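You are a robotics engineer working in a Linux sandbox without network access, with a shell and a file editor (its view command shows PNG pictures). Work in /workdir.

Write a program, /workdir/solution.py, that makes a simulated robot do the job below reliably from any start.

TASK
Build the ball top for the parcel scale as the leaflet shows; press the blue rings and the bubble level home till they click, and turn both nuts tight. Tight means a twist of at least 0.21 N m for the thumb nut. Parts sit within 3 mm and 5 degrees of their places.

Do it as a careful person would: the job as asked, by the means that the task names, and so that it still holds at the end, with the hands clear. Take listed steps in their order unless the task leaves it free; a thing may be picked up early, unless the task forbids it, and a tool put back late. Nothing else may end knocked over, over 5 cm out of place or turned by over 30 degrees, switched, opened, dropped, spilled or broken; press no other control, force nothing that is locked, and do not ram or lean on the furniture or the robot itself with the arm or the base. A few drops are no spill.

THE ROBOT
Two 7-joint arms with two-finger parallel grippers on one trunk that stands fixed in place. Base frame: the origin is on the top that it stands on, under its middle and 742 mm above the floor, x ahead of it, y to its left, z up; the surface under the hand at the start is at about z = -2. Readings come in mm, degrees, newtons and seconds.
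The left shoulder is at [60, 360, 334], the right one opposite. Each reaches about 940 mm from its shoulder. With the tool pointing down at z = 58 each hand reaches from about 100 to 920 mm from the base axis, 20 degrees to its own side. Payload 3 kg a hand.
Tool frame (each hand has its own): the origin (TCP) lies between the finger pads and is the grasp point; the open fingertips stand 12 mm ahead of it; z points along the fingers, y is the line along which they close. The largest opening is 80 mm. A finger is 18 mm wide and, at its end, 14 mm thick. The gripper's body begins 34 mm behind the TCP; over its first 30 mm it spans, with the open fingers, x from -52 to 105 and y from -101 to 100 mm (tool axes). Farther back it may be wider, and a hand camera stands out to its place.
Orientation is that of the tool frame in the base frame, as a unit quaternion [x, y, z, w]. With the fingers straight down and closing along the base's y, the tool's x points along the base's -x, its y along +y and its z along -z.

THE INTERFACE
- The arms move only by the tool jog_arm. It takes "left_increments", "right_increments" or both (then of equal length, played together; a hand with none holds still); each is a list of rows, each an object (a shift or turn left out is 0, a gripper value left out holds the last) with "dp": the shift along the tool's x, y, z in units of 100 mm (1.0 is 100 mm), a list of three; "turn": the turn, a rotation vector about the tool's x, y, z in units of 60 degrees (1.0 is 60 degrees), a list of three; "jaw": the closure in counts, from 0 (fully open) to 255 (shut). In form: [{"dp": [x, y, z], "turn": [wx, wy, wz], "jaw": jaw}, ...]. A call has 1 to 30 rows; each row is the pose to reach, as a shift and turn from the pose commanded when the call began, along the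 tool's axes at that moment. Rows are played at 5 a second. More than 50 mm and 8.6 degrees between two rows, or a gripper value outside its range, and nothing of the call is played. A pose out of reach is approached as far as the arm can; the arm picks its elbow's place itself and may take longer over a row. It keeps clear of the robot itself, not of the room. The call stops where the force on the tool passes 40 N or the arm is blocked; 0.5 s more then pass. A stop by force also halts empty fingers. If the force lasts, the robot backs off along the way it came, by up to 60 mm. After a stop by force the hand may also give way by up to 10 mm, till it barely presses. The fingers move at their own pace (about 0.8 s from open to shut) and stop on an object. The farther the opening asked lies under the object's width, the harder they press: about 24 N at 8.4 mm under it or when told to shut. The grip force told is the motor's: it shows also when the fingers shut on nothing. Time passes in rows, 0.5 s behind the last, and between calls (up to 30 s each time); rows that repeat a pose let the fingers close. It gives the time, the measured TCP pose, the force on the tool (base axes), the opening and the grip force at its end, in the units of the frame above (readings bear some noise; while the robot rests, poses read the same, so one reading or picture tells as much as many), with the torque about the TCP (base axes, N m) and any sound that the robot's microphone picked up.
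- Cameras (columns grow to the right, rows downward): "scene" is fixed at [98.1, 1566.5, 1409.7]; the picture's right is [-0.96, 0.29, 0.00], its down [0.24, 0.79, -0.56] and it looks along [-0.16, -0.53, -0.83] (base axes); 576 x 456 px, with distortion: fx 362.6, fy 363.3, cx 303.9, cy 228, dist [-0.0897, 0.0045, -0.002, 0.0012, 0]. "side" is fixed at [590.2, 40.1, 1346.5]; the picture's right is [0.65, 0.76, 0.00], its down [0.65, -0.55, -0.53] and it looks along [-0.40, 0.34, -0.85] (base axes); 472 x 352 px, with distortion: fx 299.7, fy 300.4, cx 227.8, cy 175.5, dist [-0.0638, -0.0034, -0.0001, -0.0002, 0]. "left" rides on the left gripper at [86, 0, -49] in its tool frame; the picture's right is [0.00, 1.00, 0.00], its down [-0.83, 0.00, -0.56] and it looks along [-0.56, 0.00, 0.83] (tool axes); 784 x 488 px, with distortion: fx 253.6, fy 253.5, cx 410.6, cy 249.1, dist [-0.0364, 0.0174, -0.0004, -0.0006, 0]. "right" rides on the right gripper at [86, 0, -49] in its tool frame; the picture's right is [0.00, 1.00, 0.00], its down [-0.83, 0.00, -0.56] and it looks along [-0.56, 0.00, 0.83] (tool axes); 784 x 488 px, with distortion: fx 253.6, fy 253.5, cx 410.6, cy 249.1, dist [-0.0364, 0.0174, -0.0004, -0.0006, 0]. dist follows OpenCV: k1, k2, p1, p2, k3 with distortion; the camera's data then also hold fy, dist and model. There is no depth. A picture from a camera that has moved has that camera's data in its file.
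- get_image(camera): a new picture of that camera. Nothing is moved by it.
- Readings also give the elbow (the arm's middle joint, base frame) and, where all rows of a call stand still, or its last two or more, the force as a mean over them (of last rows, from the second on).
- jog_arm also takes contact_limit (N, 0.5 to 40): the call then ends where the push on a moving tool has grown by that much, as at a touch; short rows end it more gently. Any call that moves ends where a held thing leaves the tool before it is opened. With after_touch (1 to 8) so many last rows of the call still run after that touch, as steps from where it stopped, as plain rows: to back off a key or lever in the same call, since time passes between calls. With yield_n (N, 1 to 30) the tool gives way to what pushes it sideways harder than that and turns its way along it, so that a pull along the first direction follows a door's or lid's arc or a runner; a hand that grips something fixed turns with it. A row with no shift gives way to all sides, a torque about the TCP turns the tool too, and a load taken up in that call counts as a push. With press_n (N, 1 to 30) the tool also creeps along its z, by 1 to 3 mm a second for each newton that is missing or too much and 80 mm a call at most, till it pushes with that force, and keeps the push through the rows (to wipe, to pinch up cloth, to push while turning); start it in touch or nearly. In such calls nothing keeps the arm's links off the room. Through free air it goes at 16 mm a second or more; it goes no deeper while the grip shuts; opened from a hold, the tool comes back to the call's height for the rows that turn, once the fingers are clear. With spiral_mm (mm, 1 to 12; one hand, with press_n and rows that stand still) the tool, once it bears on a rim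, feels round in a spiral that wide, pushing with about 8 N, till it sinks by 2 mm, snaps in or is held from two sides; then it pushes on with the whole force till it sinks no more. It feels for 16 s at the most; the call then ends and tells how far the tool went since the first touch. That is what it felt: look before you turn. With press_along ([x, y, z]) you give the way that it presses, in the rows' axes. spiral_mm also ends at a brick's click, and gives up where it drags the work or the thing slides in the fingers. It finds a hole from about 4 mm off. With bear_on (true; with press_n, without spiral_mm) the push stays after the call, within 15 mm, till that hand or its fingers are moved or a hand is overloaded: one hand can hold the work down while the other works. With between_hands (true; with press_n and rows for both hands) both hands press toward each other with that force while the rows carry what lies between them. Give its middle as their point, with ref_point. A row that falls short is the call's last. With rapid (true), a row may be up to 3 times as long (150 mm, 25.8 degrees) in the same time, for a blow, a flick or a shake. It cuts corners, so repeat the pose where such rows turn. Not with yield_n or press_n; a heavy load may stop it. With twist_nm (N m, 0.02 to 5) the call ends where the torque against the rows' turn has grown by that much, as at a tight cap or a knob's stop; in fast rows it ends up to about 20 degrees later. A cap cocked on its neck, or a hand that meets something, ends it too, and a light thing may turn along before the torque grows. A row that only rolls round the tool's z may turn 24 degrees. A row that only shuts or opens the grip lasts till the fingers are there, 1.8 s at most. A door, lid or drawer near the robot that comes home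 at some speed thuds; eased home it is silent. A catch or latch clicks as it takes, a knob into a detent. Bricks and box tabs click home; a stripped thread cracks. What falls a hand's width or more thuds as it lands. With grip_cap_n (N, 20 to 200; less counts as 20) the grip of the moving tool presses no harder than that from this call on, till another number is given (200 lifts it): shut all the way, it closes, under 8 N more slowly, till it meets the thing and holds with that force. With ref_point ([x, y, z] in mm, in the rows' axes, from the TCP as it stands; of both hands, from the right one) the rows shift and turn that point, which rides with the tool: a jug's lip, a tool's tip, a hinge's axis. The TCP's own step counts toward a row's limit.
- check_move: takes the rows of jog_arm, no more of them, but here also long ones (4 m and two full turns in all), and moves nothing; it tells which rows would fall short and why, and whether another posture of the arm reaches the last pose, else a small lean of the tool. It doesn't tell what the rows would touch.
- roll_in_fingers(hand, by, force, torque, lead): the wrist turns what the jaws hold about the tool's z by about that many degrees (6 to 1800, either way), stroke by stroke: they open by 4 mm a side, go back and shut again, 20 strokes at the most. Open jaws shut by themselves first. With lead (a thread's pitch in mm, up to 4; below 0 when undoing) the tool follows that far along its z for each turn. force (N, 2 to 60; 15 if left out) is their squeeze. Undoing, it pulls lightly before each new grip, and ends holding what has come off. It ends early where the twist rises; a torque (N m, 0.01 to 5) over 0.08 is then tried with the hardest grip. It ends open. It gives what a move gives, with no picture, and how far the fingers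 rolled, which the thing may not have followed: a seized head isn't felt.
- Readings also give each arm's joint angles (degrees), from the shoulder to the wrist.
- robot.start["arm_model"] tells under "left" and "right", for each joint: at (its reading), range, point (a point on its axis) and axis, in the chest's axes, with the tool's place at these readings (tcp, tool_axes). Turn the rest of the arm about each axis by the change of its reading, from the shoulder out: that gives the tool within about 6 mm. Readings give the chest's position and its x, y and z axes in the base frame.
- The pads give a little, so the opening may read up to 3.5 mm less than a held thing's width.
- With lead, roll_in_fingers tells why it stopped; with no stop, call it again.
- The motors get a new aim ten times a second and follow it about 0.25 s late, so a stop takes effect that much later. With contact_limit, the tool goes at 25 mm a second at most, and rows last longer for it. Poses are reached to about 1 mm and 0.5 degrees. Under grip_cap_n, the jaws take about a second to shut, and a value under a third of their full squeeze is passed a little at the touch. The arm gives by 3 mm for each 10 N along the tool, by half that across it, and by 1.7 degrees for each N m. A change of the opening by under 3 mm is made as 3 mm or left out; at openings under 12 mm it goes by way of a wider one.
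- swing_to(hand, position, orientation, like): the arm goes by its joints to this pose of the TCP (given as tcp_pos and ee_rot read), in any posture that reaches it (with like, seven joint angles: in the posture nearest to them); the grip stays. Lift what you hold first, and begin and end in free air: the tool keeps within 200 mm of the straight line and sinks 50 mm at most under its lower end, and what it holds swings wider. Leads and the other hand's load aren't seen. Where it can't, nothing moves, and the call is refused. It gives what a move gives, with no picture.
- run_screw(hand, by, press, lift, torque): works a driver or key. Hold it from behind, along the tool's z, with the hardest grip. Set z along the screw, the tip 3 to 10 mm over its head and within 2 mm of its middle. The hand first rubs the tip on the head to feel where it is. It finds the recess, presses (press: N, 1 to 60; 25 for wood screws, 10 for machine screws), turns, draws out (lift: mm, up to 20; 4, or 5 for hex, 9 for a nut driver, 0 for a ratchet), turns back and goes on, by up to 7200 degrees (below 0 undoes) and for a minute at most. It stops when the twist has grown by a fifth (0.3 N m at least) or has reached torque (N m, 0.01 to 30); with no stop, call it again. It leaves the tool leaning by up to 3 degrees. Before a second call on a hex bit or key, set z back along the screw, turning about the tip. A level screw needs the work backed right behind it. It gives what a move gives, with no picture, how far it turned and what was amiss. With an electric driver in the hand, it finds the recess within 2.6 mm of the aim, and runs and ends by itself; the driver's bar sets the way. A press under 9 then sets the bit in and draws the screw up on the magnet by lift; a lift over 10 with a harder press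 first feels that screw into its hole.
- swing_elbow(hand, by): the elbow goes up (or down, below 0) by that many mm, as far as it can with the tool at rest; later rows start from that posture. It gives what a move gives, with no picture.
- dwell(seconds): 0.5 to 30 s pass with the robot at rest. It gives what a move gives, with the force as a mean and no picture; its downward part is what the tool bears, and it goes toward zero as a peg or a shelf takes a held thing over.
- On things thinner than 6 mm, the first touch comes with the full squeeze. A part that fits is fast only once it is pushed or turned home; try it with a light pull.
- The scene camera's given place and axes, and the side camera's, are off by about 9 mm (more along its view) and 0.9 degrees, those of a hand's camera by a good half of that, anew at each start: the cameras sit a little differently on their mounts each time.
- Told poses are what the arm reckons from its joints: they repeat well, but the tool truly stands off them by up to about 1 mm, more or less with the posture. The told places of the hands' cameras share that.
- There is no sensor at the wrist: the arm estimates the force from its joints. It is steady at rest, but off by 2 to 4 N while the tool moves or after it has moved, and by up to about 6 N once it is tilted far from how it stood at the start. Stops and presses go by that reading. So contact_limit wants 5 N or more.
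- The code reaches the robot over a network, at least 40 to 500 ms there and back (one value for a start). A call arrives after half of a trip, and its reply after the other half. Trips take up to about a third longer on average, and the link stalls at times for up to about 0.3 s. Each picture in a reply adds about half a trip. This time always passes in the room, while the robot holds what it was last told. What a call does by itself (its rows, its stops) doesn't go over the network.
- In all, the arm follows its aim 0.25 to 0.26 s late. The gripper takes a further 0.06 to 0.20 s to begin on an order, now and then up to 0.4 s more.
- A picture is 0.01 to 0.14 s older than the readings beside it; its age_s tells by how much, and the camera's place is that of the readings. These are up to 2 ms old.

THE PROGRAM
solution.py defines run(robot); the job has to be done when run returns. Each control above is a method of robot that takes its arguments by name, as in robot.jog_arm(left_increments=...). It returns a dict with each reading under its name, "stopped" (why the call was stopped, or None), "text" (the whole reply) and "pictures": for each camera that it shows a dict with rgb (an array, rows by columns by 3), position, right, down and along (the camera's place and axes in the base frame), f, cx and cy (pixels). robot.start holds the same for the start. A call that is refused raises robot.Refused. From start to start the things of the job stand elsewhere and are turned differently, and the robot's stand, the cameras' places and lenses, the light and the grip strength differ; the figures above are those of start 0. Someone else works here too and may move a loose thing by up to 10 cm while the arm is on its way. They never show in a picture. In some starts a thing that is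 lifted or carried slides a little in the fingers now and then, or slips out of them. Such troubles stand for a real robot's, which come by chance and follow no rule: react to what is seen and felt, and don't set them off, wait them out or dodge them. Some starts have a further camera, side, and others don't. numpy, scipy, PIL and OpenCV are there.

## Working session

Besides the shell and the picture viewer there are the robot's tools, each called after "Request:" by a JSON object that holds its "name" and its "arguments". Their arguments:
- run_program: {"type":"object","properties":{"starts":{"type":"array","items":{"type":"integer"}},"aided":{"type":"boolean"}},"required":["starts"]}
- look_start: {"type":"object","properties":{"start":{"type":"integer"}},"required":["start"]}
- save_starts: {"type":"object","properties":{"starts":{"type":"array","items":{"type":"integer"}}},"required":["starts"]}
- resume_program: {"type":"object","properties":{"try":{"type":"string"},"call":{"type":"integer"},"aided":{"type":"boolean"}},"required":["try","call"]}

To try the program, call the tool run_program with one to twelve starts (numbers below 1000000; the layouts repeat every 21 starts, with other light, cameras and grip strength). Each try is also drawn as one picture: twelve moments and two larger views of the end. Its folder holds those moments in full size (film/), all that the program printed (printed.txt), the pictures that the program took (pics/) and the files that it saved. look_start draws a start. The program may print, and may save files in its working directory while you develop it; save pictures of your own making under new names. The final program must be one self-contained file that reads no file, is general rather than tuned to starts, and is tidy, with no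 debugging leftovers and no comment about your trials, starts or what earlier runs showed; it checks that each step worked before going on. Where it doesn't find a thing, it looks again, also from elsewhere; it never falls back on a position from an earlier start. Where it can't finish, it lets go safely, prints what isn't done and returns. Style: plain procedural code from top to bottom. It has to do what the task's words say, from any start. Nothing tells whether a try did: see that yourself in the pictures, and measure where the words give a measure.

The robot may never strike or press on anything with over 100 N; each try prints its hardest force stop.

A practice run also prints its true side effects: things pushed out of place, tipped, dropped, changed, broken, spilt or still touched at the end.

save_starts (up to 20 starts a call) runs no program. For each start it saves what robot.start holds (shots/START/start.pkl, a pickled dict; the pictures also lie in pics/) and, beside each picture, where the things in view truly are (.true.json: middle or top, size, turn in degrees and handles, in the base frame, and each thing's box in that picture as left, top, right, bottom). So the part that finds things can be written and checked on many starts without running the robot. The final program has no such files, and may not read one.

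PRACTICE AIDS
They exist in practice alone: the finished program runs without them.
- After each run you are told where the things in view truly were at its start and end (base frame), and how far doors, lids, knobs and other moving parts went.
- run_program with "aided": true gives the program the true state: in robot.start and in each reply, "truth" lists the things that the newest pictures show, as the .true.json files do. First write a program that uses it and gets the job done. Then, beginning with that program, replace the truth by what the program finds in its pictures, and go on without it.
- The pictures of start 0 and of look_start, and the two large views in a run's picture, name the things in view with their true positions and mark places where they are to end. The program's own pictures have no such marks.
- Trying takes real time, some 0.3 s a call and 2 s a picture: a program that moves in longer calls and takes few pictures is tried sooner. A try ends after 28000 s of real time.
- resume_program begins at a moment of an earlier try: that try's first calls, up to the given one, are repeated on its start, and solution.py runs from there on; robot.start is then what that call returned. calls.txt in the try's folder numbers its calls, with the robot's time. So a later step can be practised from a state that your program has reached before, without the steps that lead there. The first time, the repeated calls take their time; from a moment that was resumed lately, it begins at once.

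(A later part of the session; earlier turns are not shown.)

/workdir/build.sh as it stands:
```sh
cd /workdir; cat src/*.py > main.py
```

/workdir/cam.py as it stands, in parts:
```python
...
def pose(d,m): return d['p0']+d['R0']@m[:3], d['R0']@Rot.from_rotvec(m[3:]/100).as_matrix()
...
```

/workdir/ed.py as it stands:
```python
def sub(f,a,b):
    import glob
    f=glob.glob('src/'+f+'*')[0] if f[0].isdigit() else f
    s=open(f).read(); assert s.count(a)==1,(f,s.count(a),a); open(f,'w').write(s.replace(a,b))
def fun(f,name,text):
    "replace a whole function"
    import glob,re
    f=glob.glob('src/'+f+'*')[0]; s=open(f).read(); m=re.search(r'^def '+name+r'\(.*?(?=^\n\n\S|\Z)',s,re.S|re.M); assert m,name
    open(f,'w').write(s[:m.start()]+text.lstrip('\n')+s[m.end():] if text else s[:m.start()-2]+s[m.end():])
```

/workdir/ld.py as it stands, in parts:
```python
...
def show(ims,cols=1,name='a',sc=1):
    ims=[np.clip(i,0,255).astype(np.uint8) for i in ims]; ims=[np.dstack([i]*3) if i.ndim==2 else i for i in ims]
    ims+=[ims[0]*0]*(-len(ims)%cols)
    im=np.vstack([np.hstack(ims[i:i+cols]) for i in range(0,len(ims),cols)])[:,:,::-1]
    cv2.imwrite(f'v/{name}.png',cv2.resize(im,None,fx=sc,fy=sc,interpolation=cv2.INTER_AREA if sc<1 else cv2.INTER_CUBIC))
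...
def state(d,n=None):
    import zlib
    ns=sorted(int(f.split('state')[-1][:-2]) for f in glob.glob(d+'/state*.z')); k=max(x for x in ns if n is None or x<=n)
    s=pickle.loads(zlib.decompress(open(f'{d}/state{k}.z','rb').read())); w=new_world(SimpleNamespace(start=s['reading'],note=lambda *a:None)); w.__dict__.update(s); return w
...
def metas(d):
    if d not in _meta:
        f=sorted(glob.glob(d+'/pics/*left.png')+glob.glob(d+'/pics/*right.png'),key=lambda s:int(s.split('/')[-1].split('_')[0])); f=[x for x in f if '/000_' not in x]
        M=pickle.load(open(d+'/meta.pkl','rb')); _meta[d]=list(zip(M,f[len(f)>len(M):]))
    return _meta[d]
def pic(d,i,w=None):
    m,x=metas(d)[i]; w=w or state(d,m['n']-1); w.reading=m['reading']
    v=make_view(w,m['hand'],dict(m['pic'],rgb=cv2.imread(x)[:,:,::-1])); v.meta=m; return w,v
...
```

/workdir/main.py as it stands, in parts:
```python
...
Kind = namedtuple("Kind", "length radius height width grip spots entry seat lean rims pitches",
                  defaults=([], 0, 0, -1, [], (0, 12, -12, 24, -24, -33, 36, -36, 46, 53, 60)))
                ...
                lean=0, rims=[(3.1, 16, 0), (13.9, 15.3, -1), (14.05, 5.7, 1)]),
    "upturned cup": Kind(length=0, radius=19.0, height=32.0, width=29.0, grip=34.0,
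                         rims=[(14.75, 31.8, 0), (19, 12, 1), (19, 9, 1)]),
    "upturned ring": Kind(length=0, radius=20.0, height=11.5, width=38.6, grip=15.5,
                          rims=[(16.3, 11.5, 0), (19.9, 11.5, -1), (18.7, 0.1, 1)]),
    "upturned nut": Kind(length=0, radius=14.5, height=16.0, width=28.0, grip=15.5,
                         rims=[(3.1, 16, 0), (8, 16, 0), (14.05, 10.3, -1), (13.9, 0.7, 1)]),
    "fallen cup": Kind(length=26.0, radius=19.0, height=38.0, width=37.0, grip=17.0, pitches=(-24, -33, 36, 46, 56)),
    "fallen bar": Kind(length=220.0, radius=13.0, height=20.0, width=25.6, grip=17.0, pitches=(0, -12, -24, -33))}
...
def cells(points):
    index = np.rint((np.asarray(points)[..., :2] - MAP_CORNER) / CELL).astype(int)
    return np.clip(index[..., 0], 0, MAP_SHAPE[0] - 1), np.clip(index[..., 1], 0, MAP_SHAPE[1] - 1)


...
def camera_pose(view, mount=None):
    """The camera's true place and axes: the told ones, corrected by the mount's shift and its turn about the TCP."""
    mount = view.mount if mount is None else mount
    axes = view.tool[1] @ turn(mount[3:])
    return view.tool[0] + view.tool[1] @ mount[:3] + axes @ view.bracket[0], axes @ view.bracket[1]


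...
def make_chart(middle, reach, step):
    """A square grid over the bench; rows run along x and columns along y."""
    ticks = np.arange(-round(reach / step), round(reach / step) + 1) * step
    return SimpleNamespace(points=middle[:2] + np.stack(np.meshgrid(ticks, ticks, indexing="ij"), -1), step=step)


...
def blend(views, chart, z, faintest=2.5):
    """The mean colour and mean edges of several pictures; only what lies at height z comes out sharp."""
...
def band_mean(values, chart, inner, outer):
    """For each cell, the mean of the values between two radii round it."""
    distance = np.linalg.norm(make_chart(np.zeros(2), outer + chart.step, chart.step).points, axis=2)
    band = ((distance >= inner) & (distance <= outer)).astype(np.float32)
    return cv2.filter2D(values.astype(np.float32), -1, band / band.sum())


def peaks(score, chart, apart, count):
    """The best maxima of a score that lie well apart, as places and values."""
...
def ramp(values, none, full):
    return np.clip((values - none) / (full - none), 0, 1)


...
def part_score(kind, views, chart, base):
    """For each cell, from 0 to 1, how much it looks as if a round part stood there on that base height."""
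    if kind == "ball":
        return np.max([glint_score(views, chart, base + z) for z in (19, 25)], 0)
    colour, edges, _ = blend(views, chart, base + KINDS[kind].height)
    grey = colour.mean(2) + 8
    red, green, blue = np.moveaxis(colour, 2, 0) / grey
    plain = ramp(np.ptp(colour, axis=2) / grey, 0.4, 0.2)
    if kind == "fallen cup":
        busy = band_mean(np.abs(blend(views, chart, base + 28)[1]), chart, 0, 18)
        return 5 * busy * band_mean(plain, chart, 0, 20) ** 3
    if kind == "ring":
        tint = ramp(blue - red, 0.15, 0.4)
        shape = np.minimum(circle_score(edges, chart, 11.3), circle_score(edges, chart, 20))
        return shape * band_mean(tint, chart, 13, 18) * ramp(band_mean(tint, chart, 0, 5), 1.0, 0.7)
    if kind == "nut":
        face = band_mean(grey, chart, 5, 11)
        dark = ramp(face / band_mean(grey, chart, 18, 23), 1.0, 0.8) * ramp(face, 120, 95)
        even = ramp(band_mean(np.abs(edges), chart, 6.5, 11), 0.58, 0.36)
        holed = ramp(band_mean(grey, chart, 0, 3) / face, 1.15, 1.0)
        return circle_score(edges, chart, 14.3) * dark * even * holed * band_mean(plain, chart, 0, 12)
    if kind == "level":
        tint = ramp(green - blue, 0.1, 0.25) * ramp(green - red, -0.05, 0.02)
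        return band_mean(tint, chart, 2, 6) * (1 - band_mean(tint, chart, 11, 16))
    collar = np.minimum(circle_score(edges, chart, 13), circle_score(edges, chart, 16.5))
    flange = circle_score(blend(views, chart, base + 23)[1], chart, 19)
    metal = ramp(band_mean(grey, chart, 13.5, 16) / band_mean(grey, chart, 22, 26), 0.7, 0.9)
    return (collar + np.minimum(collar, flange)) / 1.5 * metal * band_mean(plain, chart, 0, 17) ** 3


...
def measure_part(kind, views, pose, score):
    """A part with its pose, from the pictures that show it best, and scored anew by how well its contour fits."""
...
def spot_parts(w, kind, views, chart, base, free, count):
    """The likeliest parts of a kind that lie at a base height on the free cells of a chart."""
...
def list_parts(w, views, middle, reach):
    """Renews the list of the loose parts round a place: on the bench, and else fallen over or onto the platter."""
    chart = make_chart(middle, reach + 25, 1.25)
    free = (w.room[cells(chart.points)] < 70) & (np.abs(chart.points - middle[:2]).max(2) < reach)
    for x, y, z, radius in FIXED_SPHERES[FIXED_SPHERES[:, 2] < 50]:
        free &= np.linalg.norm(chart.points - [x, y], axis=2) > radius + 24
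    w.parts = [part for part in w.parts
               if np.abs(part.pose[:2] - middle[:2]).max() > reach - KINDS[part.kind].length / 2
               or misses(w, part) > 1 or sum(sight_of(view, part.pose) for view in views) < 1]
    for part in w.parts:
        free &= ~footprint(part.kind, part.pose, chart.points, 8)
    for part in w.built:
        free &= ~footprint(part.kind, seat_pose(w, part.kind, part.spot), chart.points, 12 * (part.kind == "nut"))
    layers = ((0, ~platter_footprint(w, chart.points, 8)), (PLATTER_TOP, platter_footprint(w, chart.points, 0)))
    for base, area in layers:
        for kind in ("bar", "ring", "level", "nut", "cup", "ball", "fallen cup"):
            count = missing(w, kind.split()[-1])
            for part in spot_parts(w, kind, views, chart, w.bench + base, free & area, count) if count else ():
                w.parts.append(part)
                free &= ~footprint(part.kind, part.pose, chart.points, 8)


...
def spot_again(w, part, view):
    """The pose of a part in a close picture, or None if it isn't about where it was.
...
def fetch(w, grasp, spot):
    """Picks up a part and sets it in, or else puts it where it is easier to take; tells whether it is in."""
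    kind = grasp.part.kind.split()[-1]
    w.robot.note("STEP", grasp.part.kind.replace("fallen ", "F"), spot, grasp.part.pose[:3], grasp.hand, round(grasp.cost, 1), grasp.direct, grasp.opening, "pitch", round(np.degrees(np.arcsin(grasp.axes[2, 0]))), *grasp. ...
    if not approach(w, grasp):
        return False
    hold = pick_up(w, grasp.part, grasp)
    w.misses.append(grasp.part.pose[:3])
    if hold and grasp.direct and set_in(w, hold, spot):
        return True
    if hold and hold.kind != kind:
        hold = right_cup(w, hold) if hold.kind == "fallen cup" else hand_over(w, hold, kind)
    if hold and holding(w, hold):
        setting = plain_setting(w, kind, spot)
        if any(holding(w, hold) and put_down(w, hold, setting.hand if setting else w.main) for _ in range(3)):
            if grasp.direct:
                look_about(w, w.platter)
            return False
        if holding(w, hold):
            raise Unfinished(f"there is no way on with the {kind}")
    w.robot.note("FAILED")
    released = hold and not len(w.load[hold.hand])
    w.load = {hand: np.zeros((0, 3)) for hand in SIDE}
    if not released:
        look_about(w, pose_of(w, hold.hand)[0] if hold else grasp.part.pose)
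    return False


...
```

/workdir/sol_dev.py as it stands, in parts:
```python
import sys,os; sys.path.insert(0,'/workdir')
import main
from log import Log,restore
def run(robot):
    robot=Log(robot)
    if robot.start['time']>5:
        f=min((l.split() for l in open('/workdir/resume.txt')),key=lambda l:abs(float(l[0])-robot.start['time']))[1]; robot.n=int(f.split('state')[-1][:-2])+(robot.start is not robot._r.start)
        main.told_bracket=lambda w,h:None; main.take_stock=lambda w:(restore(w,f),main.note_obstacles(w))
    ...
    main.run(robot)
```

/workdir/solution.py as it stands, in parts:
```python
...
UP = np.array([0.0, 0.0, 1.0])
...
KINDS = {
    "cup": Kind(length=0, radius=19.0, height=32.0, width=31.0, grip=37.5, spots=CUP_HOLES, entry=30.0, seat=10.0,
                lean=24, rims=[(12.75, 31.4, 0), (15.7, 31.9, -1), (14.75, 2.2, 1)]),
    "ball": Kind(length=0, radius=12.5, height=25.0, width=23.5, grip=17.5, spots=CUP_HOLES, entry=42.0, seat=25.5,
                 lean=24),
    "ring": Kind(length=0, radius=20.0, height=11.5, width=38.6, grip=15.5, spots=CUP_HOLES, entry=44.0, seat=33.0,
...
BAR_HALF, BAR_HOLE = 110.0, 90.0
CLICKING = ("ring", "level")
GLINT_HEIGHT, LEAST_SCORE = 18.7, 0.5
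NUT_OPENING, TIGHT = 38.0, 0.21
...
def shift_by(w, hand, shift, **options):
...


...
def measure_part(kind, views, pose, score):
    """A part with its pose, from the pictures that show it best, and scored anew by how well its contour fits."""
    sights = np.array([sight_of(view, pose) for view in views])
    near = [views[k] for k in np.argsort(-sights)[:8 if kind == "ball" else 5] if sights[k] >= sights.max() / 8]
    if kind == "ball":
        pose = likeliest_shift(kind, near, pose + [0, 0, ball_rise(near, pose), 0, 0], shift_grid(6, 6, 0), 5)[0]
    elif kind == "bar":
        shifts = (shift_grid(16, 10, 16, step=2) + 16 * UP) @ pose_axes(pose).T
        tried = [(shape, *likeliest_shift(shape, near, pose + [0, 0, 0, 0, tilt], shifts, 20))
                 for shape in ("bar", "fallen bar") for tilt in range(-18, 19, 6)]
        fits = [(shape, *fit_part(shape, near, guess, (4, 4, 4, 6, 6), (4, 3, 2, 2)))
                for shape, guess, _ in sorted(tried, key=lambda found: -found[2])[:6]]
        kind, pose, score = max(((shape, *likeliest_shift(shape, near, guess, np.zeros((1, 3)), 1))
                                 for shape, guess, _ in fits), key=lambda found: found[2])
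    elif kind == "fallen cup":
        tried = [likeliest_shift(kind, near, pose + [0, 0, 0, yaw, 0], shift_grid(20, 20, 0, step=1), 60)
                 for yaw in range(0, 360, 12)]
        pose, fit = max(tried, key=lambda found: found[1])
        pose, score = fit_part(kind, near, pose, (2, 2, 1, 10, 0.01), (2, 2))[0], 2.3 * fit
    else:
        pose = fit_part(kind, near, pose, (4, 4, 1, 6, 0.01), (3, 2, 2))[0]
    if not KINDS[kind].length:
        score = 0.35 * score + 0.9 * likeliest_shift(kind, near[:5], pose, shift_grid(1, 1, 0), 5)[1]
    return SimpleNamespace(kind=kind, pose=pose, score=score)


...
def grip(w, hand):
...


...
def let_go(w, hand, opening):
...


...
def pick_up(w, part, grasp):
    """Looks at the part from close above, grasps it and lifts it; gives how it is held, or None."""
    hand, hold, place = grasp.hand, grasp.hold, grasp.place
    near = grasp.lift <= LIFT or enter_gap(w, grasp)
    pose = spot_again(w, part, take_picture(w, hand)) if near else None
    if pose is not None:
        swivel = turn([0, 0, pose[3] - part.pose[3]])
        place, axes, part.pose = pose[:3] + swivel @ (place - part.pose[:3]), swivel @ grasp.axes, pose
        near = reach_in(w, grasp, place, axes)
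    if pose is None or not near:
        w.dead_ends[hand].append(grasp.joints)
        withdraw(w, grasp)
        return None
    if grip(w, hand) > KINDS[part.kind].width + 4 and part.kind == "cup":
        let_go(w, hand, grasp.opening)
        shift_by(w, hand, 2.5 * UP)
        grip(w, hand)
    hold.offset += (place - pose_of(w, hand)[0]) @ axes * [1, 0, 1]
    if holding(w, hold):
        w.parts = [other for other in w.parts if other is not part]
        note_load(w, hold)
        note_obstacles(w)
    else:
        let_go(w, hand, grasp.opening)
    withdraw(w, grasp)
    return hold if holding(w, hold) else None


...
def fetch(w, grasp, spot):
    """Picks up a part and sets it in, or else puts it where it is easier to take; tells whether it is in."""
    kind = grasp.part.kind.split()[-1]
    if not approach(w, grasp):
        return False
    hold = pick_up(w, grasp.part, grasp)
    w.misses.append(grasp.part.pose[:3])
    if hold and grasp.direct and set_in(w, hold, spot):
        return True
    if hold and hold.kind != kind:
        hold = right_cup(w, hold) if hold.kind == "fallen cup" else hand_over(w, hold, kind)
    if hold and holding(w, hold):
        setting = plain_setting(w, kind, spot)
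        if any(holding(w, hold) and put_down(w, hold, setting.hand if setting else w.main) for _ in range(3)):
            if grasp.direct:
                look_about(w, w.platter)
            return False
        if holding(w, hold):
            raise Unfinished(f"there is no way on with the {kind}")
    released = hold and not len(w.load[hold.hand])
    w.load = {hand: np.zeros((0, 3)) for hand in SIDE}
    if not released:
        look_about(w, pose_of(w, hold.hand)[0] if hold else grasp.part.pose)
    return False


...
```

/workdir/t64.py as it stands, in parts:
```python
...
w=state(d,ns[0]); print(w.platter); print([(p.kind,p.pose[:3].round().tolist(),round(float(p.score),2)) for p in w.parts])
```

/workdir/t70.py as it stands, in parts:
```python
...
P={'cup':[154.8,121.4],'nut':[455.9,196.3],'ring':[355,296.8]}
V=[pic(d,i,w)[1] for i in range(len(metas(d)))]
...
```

Request:
{"name": "run_program", "arguments": {"starts": [112,115,122,126]}}

```text
start 112: the program ran to its end; ended at 1057 s after 608 calls; force stops 1, the hardest at 43 N; side effects: none; picture: runs/043_start112/film.png
truly, at the start (base frame, mm): ball top platter middle [316.0, 138.0, 27.0], turned -84.0 degrees; ball cup middle [302.0, 379.0, 10.0], turned -149.0 degrees; steel ball middle [400.0, -76.0, 6.0], turned -34.0 degrees; ball cup middle [165.0, 219.0, 10.0], turned 13.0 degrees; steel ball middle [160.0, 60.0, 6.0], turned -69.0 degrees; ball cup middle [185.0, 404.0, 10.0], turned -67.0 degrees; steel ball middle [440.0, -146.0, 6.0], turned 17.0 degrees; ball cup middle [370.0, 427.0, 10.0], turned -60.0 degrees; steel ball middle [285.0, -99.0, 6.0], turned 110.0 degrees; ball cup middle [501.0, 405.0, 10.0], turned -4.0 degrees; steel ball middle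 [575.0, -170.0, 6.0], turned 62.0 degrees; stop bar middle [448.0, 320.0, 7.0], turned -85.0 degrees; retaining ring middle [139.0, 118.0, 0.0], turned -66.0 degrees; retaining ring middle [343.0, -127.0, 0.0], turned -100.0 degrees; retaining ring middle [117.0, -11.0, 0.0], turned 131.0 degrees; retaining ring middle [162.0, -163.0, 0.0], turned 155.0 degrees
truly, at the end (base frame, mm): ball top platter middle [316.0, 138.0, 27.0], turned -84.0 degrees; ball cup middle [309.0, 137.0, 20.0], turned -93.0 degrees; steel ball middle [309.0, 137.0, 32.0], turned -72.0 degrees; ball cup middle [256.0, 212.0, 20.0], turned 19.0 degrees; steel ball middle [328.0, 220.0, 32.0], turned 98.0 degrees; ball cup middle [273.0, 54.0, 20.0], turned 121.0 degrees; steel ball middle [345.0, 61.0, 32.0], turned 44.0 degrees; ball cup middle [344.0, 61.0, 20.0], turned -127.0 degrees; steel ball middle [256.0, 212.0, 32.0], turned -105.0 degrees; ball cup middle [328.0, 220.0, 20.0], turned 6.0 degrees; steel ball middle [273.0, 54.0, 32.0], turned -117.0 degrees; stop bar middle [386.0, 145.0, 37.0], turned -84.0 degrees; retaining ring middle [256.0, 212.0, 33.0], turned 30.0 degrees; retaining ring middle [309.0, 137.0, 33.0], turned -94.0 degrees; retaining ring middle [273.0, 54.0, 33.0], turned 154.0 degrees; retaining ring middle [328.0, 220.0, 33.0], turned -49.0 degrees
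The ball top is built.

start 115: the program ran to its end; ended at 1584 s after 902 calls; force stops 0; side effects: none; picture: runs/043_start115/film.png
truly, at the start (base frame, mm): ball top platter middle [331.0, 309.0, 24.0], turned -96.0 degrees; ball cup middle [453.0, 523.0, 6.0], turned 178.0 degrees; steel ball middle [535.0, 314.0, 3.0], turned 74.0 degrees; ball cup middle [200.0, 292.0, 6.0], turned 1.0 degrees; steel ball middle [376.0, 517.0, 3.0], turned -71.0 degrees; ball cup middle [188.0, 426.0, 6.0], turned 135.0 degrees; steel ball middle [470.0, 111.0, 9.0], turned -83.0 degrees; ball cup middle [196.0, 512.0, 6.0], turned -65.0 degrees; steel ball middle [522.0, 32.0, 3.0], turned -7.0 degrees; ball cup middle [305.0, 510.0, 6.0], turned 159.0 degrees; steel ball middle [337.0, 136.0, 3.0], turned -45.0 degrees; stop bar middle [512.0, 496.0, 3.0], turned -88.0 degrees; retaining ring middle [109.0, 224.0, -4.0], turned -38.0 degrees; retaining ring middle [457.0, -16.0, -4.0], turned 78.0 degrees; retaining ring middle [382.0, -14.0, -4.0], turned 168.0 degrees; retaining ring middle [195.0, 132.0, -4.0], turned 61.0 degrees
truly, at the end (base frame, mm): ball top platter middle [331.0, 309.0, 24.0], turned -96.0 degrees; ball cup middle [359.0, 386.0, 16.0], turned -117.0 degrees; steel ball middle [271.0, 236.0, 29.0], turned -34.0 degrees; ball cup middle [288.0, 394.0, 16.0], turned -81.0 degrees; steel ball middle [342.0, 228.0, 29.0], turned -55.0 degrees; ball cup middle [271.0, 236.0, 16.0], turned -156.0 degrees; steel ball middle [359.0, 386.0, 29.0], turned -76.0 degrees; ball cup middle [323.0, 309.0, 16.0], turned -172.0 degrees; steel ball middle [287.0, 394.0, 29.0], turned -12.0 degrees; ball cup middle [341.0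, 228.0, 16.0], turned 26.0 degrees; steel ball middle [323.0, 310.0, 29.0], turned 12.0 degrees; stop bar middle [400.0, 301.0, 33.0], turned -96.0 degrees; retaining ring middle [271.0, 236.0, 29.0], turned 27.0 degrees; retaining ring middle [341.0, 228.0, 29.0], turned -30.0 degrees; retaining ring middle [323.0, 309.0, 29.0], turned -109.0 degrees; retaining ring middle [288.0, 394.0, 29.0], turned -15.0 degrees
The ball top is built.

start 122: the program ran to its end; ended at 1117 s after 657 calls; force stops 0; side effects: none; picture: runs/043_start122/film.png
truly, at the start (base frame, mm): ball top platter middle [334.0, 94.0, 31.0], turned -101.0 degrees; ball cup middle [375.0, 366.0, 13.0], turned 133.0 degrees; steel ball middle [437.0, -97.0, 16.0], turned 156.0 degrees; ball cup middle [425.0, 257.0, 13.0], turned 144.0 degrees; steel ball middle [533.0, 2.0, 10.0], turned 83.0 degrees; ball cup middle [166.0, 209.0, 13.0], turned 18.0 degrees; steel ball middle [459.0, -222.0, 10.0], turned -109.0 degrees; ball cup middle [224.0, 326.0, 13.0], turned 3.0 degrees; steel ball middle [214.0, -74.0, 10.0], turned 175.0 degrees; ball cup middle [356.0, 272.0, 13.0], turned 170.0 degrees; steel ball middle [460.0, -174.0, 10.0], turned -131.0 degrees; stop bar middle [539.0, 260.0, 10.0], turned -114.0 degrees; retaining ring middle [179.0, 103.0, 3.0], turned -140.0 degrees; retaining ring middle [122.0, -19.0, 3.0], turned -132.0 degrees; retaining ring middle [193.0, -163.0, 3.0], turned 174.0 degrees; retaining ring middle [96.0, -153.0, 3.0], turned -105.0 degrees
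truly, at the end (base frame, mm): ball top platter middle [333.0, 94.0, 31.0], turned -101.0 degrees; steel ball middle [369.0, 169.0, 36.0], turned -90.0 degrees; ball cup middle [337.0, 11.0, 23.0], turned 73.0 degrees; steel ball middle [266.0, 26.0, 36.0], turned -42.0 degrees; ball cup middle [298.0, 182.0, 23.0], turned -3.0 degrees; steel ball middle [325.0, 95.0, 36.0], turned -171.0 degrees; ball cup middle [267.0, 26.0, 23.0], turned 67.0 degrees; steel ball middle [337.0, 11.0, 36.0], turned 134.0 degrees; ball cup middle [325.0, 95.0, 23.0], turned 49.0 degrees; steel ball middle [299.0, 182.0, 36.0], turned 50.0 degrees; stop bar middle [402.0, 81.0, 40.0], turned -101.0 degrees; retaining ring middle [368.0, 169.0, 36.0], turned -56.0 degrees; retaining ring middle [267.0, 26.0, 36.0], turned -45.0 degrees; retaining ring middle [337.0, 11.0, 36.0], turned 142.0 degrees; retaining ring middle [298.0, 182.0, 36.0], turned -122.0 degrees; retaining ring middle [325.0, 95.0, 36.0], turned 26.0 degrees
The ball top is built.

start 126: the program ran to its end; ended at 2373 s after 1117 calls; force stops 1, the hardest at 70 N; side effects: none; picture: runs/043_start126/film.png
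truly, at the start (base frame, mm): ball top platter middle [405.0, 483.0, 32.0], turned -103.0 degrees; ball cup middle [369.0, 712.0, 14.0], turned -142.0 degrees; steel ball middle [388.0, 644.0, 11.0], turned -14.0 degrees; ball cup middle [243.0, 647.0, 14.0], turned -156.0 degrees; steel ball middle [579.0, 213.0, 11.0], turned 139.0 degrees; ball cup middle [483.0, 757.0, 14.0], turned -111.0 degrees; steel ball middle [428.0, 321.0, 11.0], turned -142.0 degrees; ball cup middle [298.0, 844.0, 14.0], turned -134.0 degrees; steel ball middle [346.0, 243.0, 11.0], turned 6.0 degrees; ball cup middle [479.0, 682.0, 14.0], turned -74.0 degrees; steel ball middle [407.0, 246.0, 11.0], turned -24.0 degrees; stop bar middle [607.0, 655.0, 11.0], turned -101.0 degrees; retaining ring middle [185.0, 299.0, 4.0], turned 133.0 degrees; retaining ring middle [244.0, 542.0, 4.0], turned -138.0 degrees; retaining ring middle [536.0, 138.0, 4.0], turned 125.0 degrees; retaining ring middle [285.0, 293.0, 4.0], turned 67.0 degrees
truly, at the end (base frame, mm): ball top platter middle [405.0, 483.0, 32.0], turned -103.0 degrees; ball cup middle [336.0, 418.0, 24.0], turned -177.0 degrees; steel ball middle [373.0, 573.0, 37.0], turned 167.0 degrees; ball cup middle [406.0, 401.0, 24.0], turned 83.0 degrees; steel ball middle [397.0, 485.0, 37.0], turned 152.0 degrees; ball cup middle [373.0, 573.0, 24.0], turned -95.0 degrees; steel ball middle [406.0, 400.0, 37.0], turned -110.0 degrees; ball cup middle [443.0, 557.0, 24.0], turned -87.0 degrees; steel ball middle [335.0, 418.0, 37.0], turned 4.0 degrees; ball cup middle [397.0, 485.0, 24.0], turned -90.0 degrees; steel ball middle [443.0, 557.0, 37.0], turned -177.0 degrees; stop bar middle [607.0, 655.0, 11.0], turned -101.0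 degrees; retaining ring middle [182.0, 312.0, 4.0], turned 103.0 degrees; retaining ring middle [406.0, 401.0, 37.0], turned -16.0 degrees; retaining ring middle [397.0, 485.0, 37.0], turned 119.0 degrees; retaining ring middle [373.0, 573.0, 37.0], turned -26.0 degrees
Not finished: the ring wouldn't go in. Not fitted: 1 x ring, 1 x level, 1 x bar, 2 x nut
```

View /workdir/runs/043_start126/film.png

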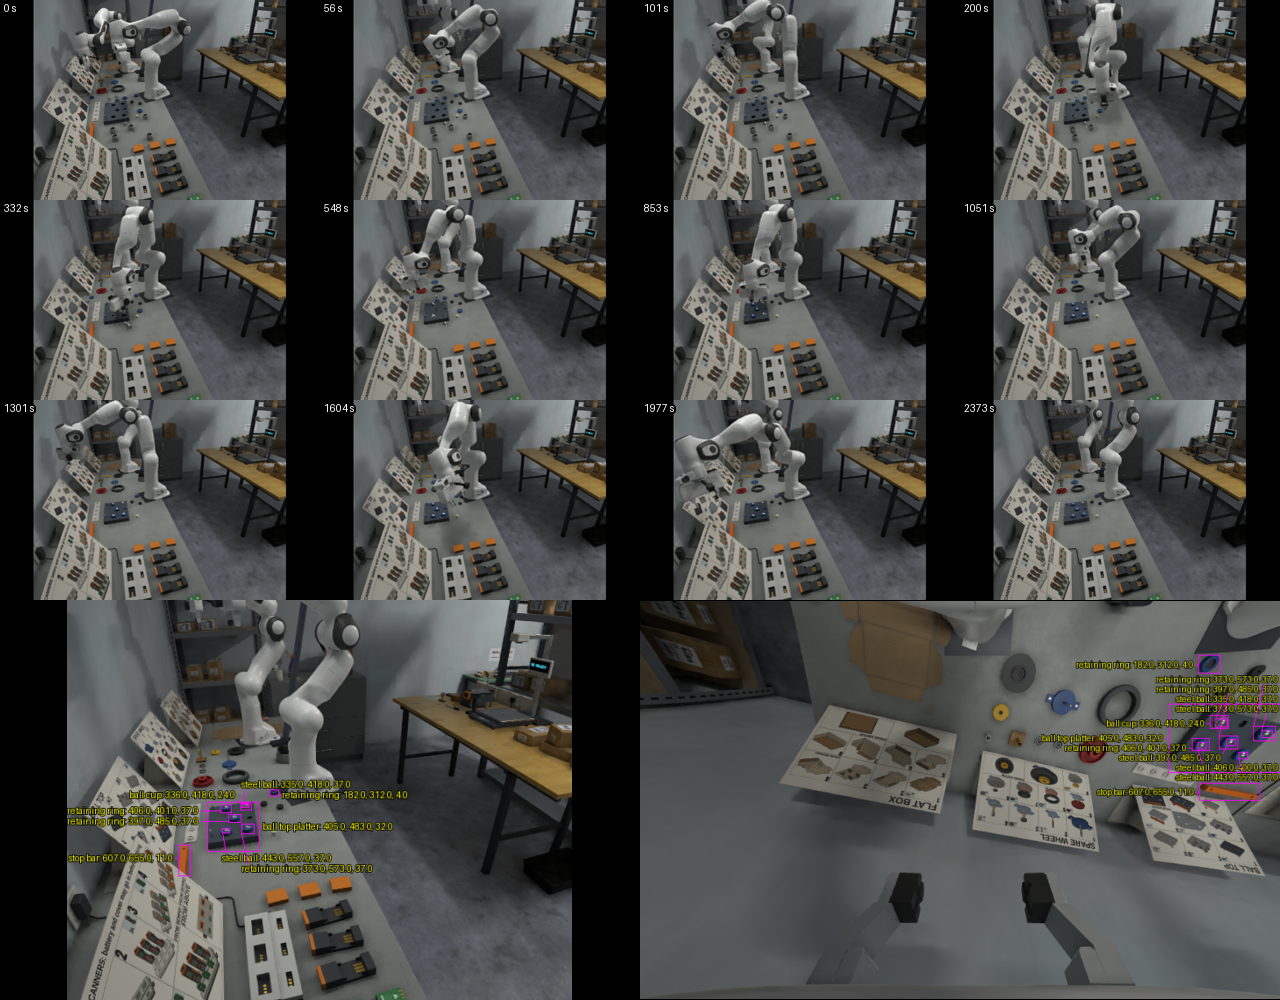

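```bash
cd /workdir && cp final.py fallback1.py; ls runs/043_start126 | head; sed -n 330,420p runs/043_start126/calls.txt | cut -c1-260
```

```text
calls.txt
film
film.png
pics
printed.txt
solution.py
330 701.1 s swing_to
331 703.9 s swing_to
332 704.3 s get_image
333 706.2 s jog_arm
334 706.6 s get_image
335 708.3 s jog_arm
336 709.7 s jog_arm
337 712.3 s jog_arm
338 713.8 s jog_arm
339 716.0 s jog_arm
340 718.7 s jog_arm
341 721.8 s jog_arm
342 724.6 s jog_arm
343 726.3 s jog_arm
344 726.8 s get_image
345 745.1 s jog_arm
346 746.6 s swing_to
347 750.8 s swing_to
348 751.2 s get_image
349 753.0 s jog_arm
350 754.4 s jog_arm
351 757.4 s jog_arm
352 759.4 s jog_arm
353 761.9 s jog_arm
354 765.2 s swing_to
355 767.3 s swing_to
356 769.0 s swing_to
357 772.0 s swing_to
358 772.5 s get_image
359 774.4 s jog_arm
360 774.9 s get_image
361 776.7 s jog_arm
362 778.0 s jog_arm
363 780.7 s jog_arm
364 782.3 s jog_arm
365 784.5 s jog_arm
366 787.2 s jog_arm
367 788.9 s jog_arm
368 790.7 s jog_arm
369 791.1 s get_image
370 810.4 s jog_arm
371 812.8 s swing_to
372 814.4 s swing_to
373 814.9 s get_image
374 817.5 s jog_arm
375 818.8 s jog_arm
376 821.8 s jog_arm
377 823.0 s jog_arm
378 825.2 s jog_arm
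379 827.5 s jog_arm
380 829.6 s swing_to
381 831.5 s swing_to
382 831.9 s get_image
383 833.8 s jog_arm
384 834.3 s get_image
385 836.0 s jog_arm
386 837.4 s jog_arm
387 840.0 s jog_arm
388 841.4 s jog_arm
389 843.5 s jog_arm
390 846.1 s jog_arm
391 849.5 s jog_arm
392 851.2 s jog_arm
393 853.0 s jog_arm
394 853.5 s get_image
395 871.9 s jog_arm
396 878.1 s swing_to
397 878.6 s get_image
398 880.5 s jog_arm
399 881.8 s jog_arm
400 884.6 s jog_arm
401 886.3 s jog_arm
402 888.8 s jog_arm
403 891.9 s swing_to
404 894.2 s swing_to
405 897.2 s swing_to
406 897.7 s get_image
407 899.5 s jog_arm
408 900.0 s get_image
409 901.5 s jog_arm
410 902.8 s jog_arm
411 905.3 s jog_arm
412 906.5 s jog_arm
413 908.6 s jog_arm
414 911.3 s jog_arm
415 913.0 s jog_arm
416 914.8 s jog_arm
417 915.3 s get_image
418 931.3 s jog_arm
419 933.4 s swing_to
420 937.2 s swing_to
```

```bash
cd /workdir && python - <<'E'
from ed import *
sub('00','''    "upturned cup": Kind(length=0, radius=19.0, height=32.0, width=29.0, grip=34.0,
                         rims=[(14.75, 31.8, 0), (19, 12, 1), (19, 9, 1)]),
    "upturned ring": Kind(length=0, radius=20.0, height=11.5, width=38.6, grip=15.5,
                          rims=[(16.3, 11.5, 0), (19.9, 11.5, -1), (18.7, 0.1, 1)]),
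    "upturned nut": Kind(length=0, radius=14.5, height=16.0, width=28.0, grip=15.5,
                         rims=[(3.1, 16, 0), (8, 16, 0), (14.05, 10.3, -1), (13.9, 0.7, 1)]),
''','''    "upturned cup": Kind(length=0, radius=19.0, height=32.0, width=28.2, grip=37.5),
    "upturned ring": Kind(length=0, radius=20.0, height=11.5, width=38.6, grip=15.5,
                          rims=[(19.9, 11.5, -1), (19.3, 1, 1), (11.3, 1, 0)]),
    "upturned nut": Kind(length=0, radius=14.5, height=16.0, width=28.0, grip=15.5,
                         rims=[(3.75, 16, 0), (8.5, 16, 0), (14, 0.5, 1)]),
''')
E
sh build.sh
cat > t73.py <<'E'
from t70 import *
V2=[pic('runs/042_start22',i,w)[1] for i in range(15)]
def prof(vs,p,z):
    ch=make_chart(np.array(p),30,1.25); c=blend(vs,ch,z)[0]; d=np.hypot(*(ch.points-p[:2]).T).T
    g=c.mean(2)+8
    for a,b in((0,3),(4.5,8),(10,13),(18,23)):
        m=(d>=a)&(d<=b); print('   ',a,b,g[m].mean().round(),(c[m]/g[m][:,None]).mean(0),end='')
    print(); return cv2.resize(c,(196,196))
ims=[prof(V[7:12],P['nut'],w.bench+16)]+[prof([v],P['nut'],w.bench+16) for v in V2[5:8]]
w3=state('runs/040_start23'); V3=[pic('runs/040_start23',i,w3)[1] for i in range(103,108)]
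print([t for t in V3[0].meta['truth'] if 'nut' in str(t)][:3] if V3[0].meta['truth'] else 0)
show(ims,4)
E
python t73.py; grep -n "505 " runs/040_start23/log.txt | head -3
```

```text
    0 3 40.0 [1.16 0.88 0.32]    4.5 8 121.0 [1.25 1.04 0.51]    10 13 66.0 [0.93 0.89 0.81]    18 23 112.0 [0.93 0.93 0.93]
    0 3 30.0 [0.99 0.7  0.2 ]    4.5 8 50.0 [1.21 0.92 0.34]    10 13 56.0 [0.88 0.84 0.76]    18 23 80.0 [0.87 0.89 0.89]
    0 3 24.0 [0.81 0.58 0.14]    4.5 8 57.0 [1.23 0.96 0.34]    10 13 34.0 [0.78 0.76 0.71]    18 23 64.0 [0.78 0.84 0.93]
    0 3 24.0 [0.78 0.56 0.14]    4.5 8 56.0 [1.23 0.95 0.33]    10 13 35.0 [0.71 0.71 0.66]    18 23 54.0 [0.74 0.81 0.93]
[]
405:276 457s/505 jog_a l [364.1 246.1  90.7] F [-1  0  0] Mz 0.02 op 38.2 q [  10   -2   12  169    2   13 -141] 
734:505 893s/1053 swing l [515.6 210.9 146.8] F [-1 -2 -1] Mz -0.17 op 0.0 q [ 20   7  -2 141   1  32   5] dq 19 heard: thud stopped (left hand): the held thing left the tool; cp is now the measured one
```

```bash
cd /workdir && python - <<'E'
from ed import *
sub('60','''    if kind == "ring":
        tint''','''    if kind.endswith("ring"):
        tint''')
sub('60','''    if kind == "level":
        tint''','''    if kind == "upturned nut":
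        return band_mean(ramp(green - blue, 0.2, 0.4), chart, 4.5, 8) * band_mean(plain, chart, 10.5, 13.5)
    if kind == "level":
        tint''')
sub('60','"ball", "fallen cup"):','"ball", "fallen cup", "upturned nut", "upturned ring"):')
E
sh build.sh
cat > t73.py <<'E'
from t70 import *
V2=[pic('runs/042_start22',i,w)[1] for i in range(10)]
def spot(kind,vs,mid,w=w):
    ch=make_chart(np.array(mid),285,1.25); free=w.room[cells(ch.points)]<70
    pl,sc=peaks(part_score(kind,vs,ch,w.bench)*free,ch,20,3)
    print(kind,[(p.round().tolist(),round(float(s),2)) for p,s in zip(pl,sc)],[(p.pose[:2].round(1).tolist(),round(float(p.score),2)) for p in spot_parts(w,kind,vs,ch,w.bench,free,5)])
spot('upturned nut',V[7:12],P['nut']); spot('ring',V[13:18],P['ring']); spot('upturned ring',V[13:18],P['ring'])
w.robot.note=print
for v in V2[5:10]: print(spot_again(w,SimpleNamespace(kind='upturned nut',pose=np.array([*P['nut'],w.bench,0,0])),v))
for v in V2[:5]: print(spot_again(w,SimpleNamespace(kind='cup',pose=np.array([*P['cup'],w.bench,0,0])),v))
for v in V[13:18]: print(spot_again(w,SimpleNamespace(kind='ring',pose=np.array([*P['ring'],w.bench,0,0])),v))
w3=state('runs/040_start23'); V3=[pic('runs/040_start23',i,w3)[1] for i in range(103,108)]
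spot('upturned nut',V3,[515,211],w3)
E
python t73.py; cat t64.py
```

```text
upturned nut [([456.0, 196.0], 0.99), ([593.0, 337.0], 0.14), ([456.0, 33.0], 0.0)] [([455.9, 196.4], 1.2)]
ring [([196.0, 297.0], 0.91), ([279.0, 363.0], 0.9), ([179.0, 457.0], 0.89)] [([195.9, 296.6], 1.14), ([279.4, 362.7], 1.1), ([283.1, 262.0], 1.09), ([178.2, 457.5], 1.01), ([354.5, 297.5], 0.86)]
upturned ring [([196.0, 297.0], 0.91), ([279.0, 363.0], 0.9), ([179.0, 457.0], 0.89)] [([354.5, 297.4], 1.01), ([196.3, 296.8], 0.97), ([279.4, 362.5], 0.95), ([283.4, 262.4], 0.94), ([178.6, 456.9], 0.85)]
   seen again upturned nut 1.0 0.81 [1.22 1.08 0.  ]
[457.12 197.38  -6.41   0.     0.  ]
   seen again upturned nut 1.0 0.87 [1.52 1.05 0.02]
[457.42 197.35  -6.39   0.    -0.  ]
   seen again upturned nut 0.94 0.86 [1.47 0.95 0.02]
[457.37 197.25  -6.39   0.    -0.  ]
   seen again upturned nut 1.0 0.88 [1.47 1.27 0.02]
[457.37 197.57  -6.39   0.     0.  ]
   seen again upturned nut 1.0 0.86 [1.25 1.11 0.  ]
[457.15 197.41  -6.41  -0.    -0.  ]
   seen again cup 0.52 0.49 [-0.76  0.34  0.05]
[154.04 121.74  -6.36   0.     0.  ]
   seen again cup 0.56 0.4 [-1.36  2.09 -0.  ]
None
   seen again cup 0.63 0.45 [-0.92 -0.7   0.01]
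[153.88 120.7   -6.41  -0.     0.  ]
   seen again cup 0.65 0.44 [0.27 0.17 0.03]
[155.07 121.57  -6.38   0.    -0.  ]
   seen again cup 0.41 0.27 [ 1.51  1.04 -0.  ]
None
   seen again ring 0.73 0.88 [-0.05  1.1  -0.04]
[354.95 297.9   -6.45   0.     0.  ]
   seen again ring 0.84 0.75 [-0.75  3.82 -0.02]
[354.25 300.62  -6.43  -0.    -0.  ]
   seen again ring 0.84 0.73 [-2.62  3.65 -0.02]
[352.38 300.45  -6.43  -0.    -0.  ]
   seen again ring 0.8 0.67 [ 0.52  0.98 -0.  ]
[355.52 297.78  -6.41  -0.    -0.  ]
   seen again ring 0.81 0.76 [-1.73 -2.64  0.  ]
[353.27 294.16  -6.41   0.    -0.  ]
upturned nut [([531.0, 172.0], 0.95), ([408.0, 467.0], 0.78), ([565.0, 463.0], 0.23)] [([530.9, 172.2], 1.18)]
from ld import *
d='runs/'+sys.argv[1]
ns=sorted(int(f.split('state')[-1][:-2]) for f in glob.glob(d+'/state*.z'))
w=state(d,ns[0]); print(w.platter); print([(p.kind,p.pose[:3].round().tolist(),round(float(p.score),2)) for p in w.parts])
```

```bash
cd /workdir && python - <<'E'
from ed import *
sub('00','''width=28.2, grip=37.5),''','''width=28.2, grip=37.5,
                         rims=[(13, 32, 0), (19, 12, 1), (19, 9, 1), (15, 12, 1)]),''')
sub('60',', "upturned nut", "upturned ring"):',', "upturned nut"):')
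E
sh build.sh
cat > t73.py <<'E'
from t70 import *
def lead(kind,vs,p):
    a,b=(measure_part(k,vs,np.array([*p[:2],w.bench,0,0]),.9) for k in (kind,'upturned '+kind)); return round(float(b.score-a.score),2)
print(lead('cup',V[1:6],P['cup']),lead('ring',V[13:18],P['ring']))
V2=[pic('runs/042_start22',i,w)[1] for i in range(10)]
w.robot.note=print
for v in V2[:5]: print(spot_again(w,SimpleNamespace(kind='upturned cup',pose=np.array([*P['cup'],w.bench,0,0])),v))
for d in ['runs/040_start%d'%i for i in (22,23,33,35,39,69)]+['runs/036_start%d'%i for i in (34,36,79)]:
    ns=sorted(int(f.split('state')[-1][:-2]) for f in glob.glob(d+'/state*.z')); w=state(d,ns[0])
    vs=[pic(d,i,w)[1] for i,(m,x) in enumerate(metas(d)) if m['n']<=ns[0]]; vs=[v for v in vs if camera_pose(v)[0][2]<450]
    print(d,{k:[lead(k,vs,p.pose) for p in w.parts if p.kind==k] for k in('cup','ring')})
E
python t73.py
```

```text
0.15 0.14
   seen again upturned cup 0.52 0.72 [-0.39  0.08  0.02]
[154.41 121.48  -6.39  -0.    -0.  ]
   seen again upturned cup 0.56 0.71 [ 0.27 -0.15  0.  ]
[155.07 121.25  -6.41   0.    -0.  ]
   seen again upturned cup 0.63 0.52 [ 0.13 -0.3   0.06]
[154.93 121.1   -6.35  -0.    -0.  ]
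   seen again upturned cup 0.65 0.66 [ 0.03  0.19 -0.02]
[154.83 121.59  -6.43   0.     0.  ]
   seen again upturned cup 0.41 0.4 [-0.18 -0.37 -0.  ]
None
runs/040_start22 {'cup': [-0.06, 0.01, -0.01, -0.06, 0.04], 'ring': [-0.15, -0.16, -0.16, -0.16, -0.15]}
runs/040_start23 {'cup': [-0.05, -0.06, -0.03, 0.02, -0.02], 'ring': [-0.15, -0.18, -0.17, -0.18, -0.15]}
runs/040_start33 {'cup': [-0.04, -0.01, -0.01, 0.02, -0.02], 'ring': [-0.17, -0.18, -0.16, -0.16, -0.16]}
runs/040_start35 {'cup': [-0.05, 0.02, 0.01, 0.01, 0.03], 'ring': [-0.17, -0.16, -0.15, -0.16, -0.17]}
runs/040_start39 {'cup': [0.01, -0.02, -0.01, -0.03, -0.03], 'ring': [-0.15, -0.17, -0.18, -0.13, -0.15]}
runs/040_start69 {'cup': [0.04, 0.02, -0.01, 0.02, 0.05], 'ring': [-0.16, -0.17, -0.17, -0.19, -0.15]}
runs/036_start34 {'cup': [0.07, -0.03, 0.01, -0.0, 0.05], 'ring': [-0.13, -0.2, -0.18, -0.14, -0.16]}
runs/036_start36 {'cup': [-0.03, -0.05, 0.04, -0.01, 0.04], 'ring': [-0.16, -0.15, -0.15, -0.14, -0.17]}
runs/036_start79 {'cup': [0.02, 0.05, 0.07, 0.03, -0.03], 'ring': [-0.18, -0.15, -0.16, -0.16, -0.16]}
```

```bash
cd /workdir && python - <<'E'
from ed import *
sub('60','''    """A part with its pose, from the pictures that show it best, and scored anew by how well its contour fits."""
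''','''    """A part with its pose and its way up, from the pictures that show it best, scored anew by its contour's fit."""
    upturned = "upturned " + kind in KINDS and measure_part("upturned " + kind, views, pose, score)
''')
sub('60','''    return SimpleNamespace(kind=kind, pose=pose, score=score)
''','''    if upturned and upturned.score > score + 0.07:
        return upturned
    return SimpleNamespace(kind=kind, pose=pose, score=score)
''')
sub('70','''    if grip(w, hand) > KINDS[part.kind].width + 4 and part.kind == "cup":
        let_go(w, hand, grasp.opening)
        shift_by(w, hand, 2.5 * UP)
        grip(w, hand)
''','''    width = grip(w, hand)
    if part.kind in STANDING_CUPS:
        if width > KINDS["cup"].width + 4:
            let_go(w, hand, grasp.opening)
            shift_by(w, hand, 2.5 * UP)
            width = grip(w, hand)
        hold.kind = min(STANDING_CUPS, key=lambda kind: abs(KINDS[kind].width - width))
''')
sub('00','''CLICKING = ("ring", "level")
''','''CLICKING, STANDING_CUPS = ("ring", "level"), ("cup", "upturned cup")
''')
sub('90','if hold and grasp.direct and set_in','if hold and hold.kind == kind and grasp.direct and set_in')
sub('90','.replace("fallen ", "F")','.replace("fallen ", "F").replace("upturned ", "U")')
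E
sh build.sh; cp sol_dev.py solution.py
```

```text
(no output)
```

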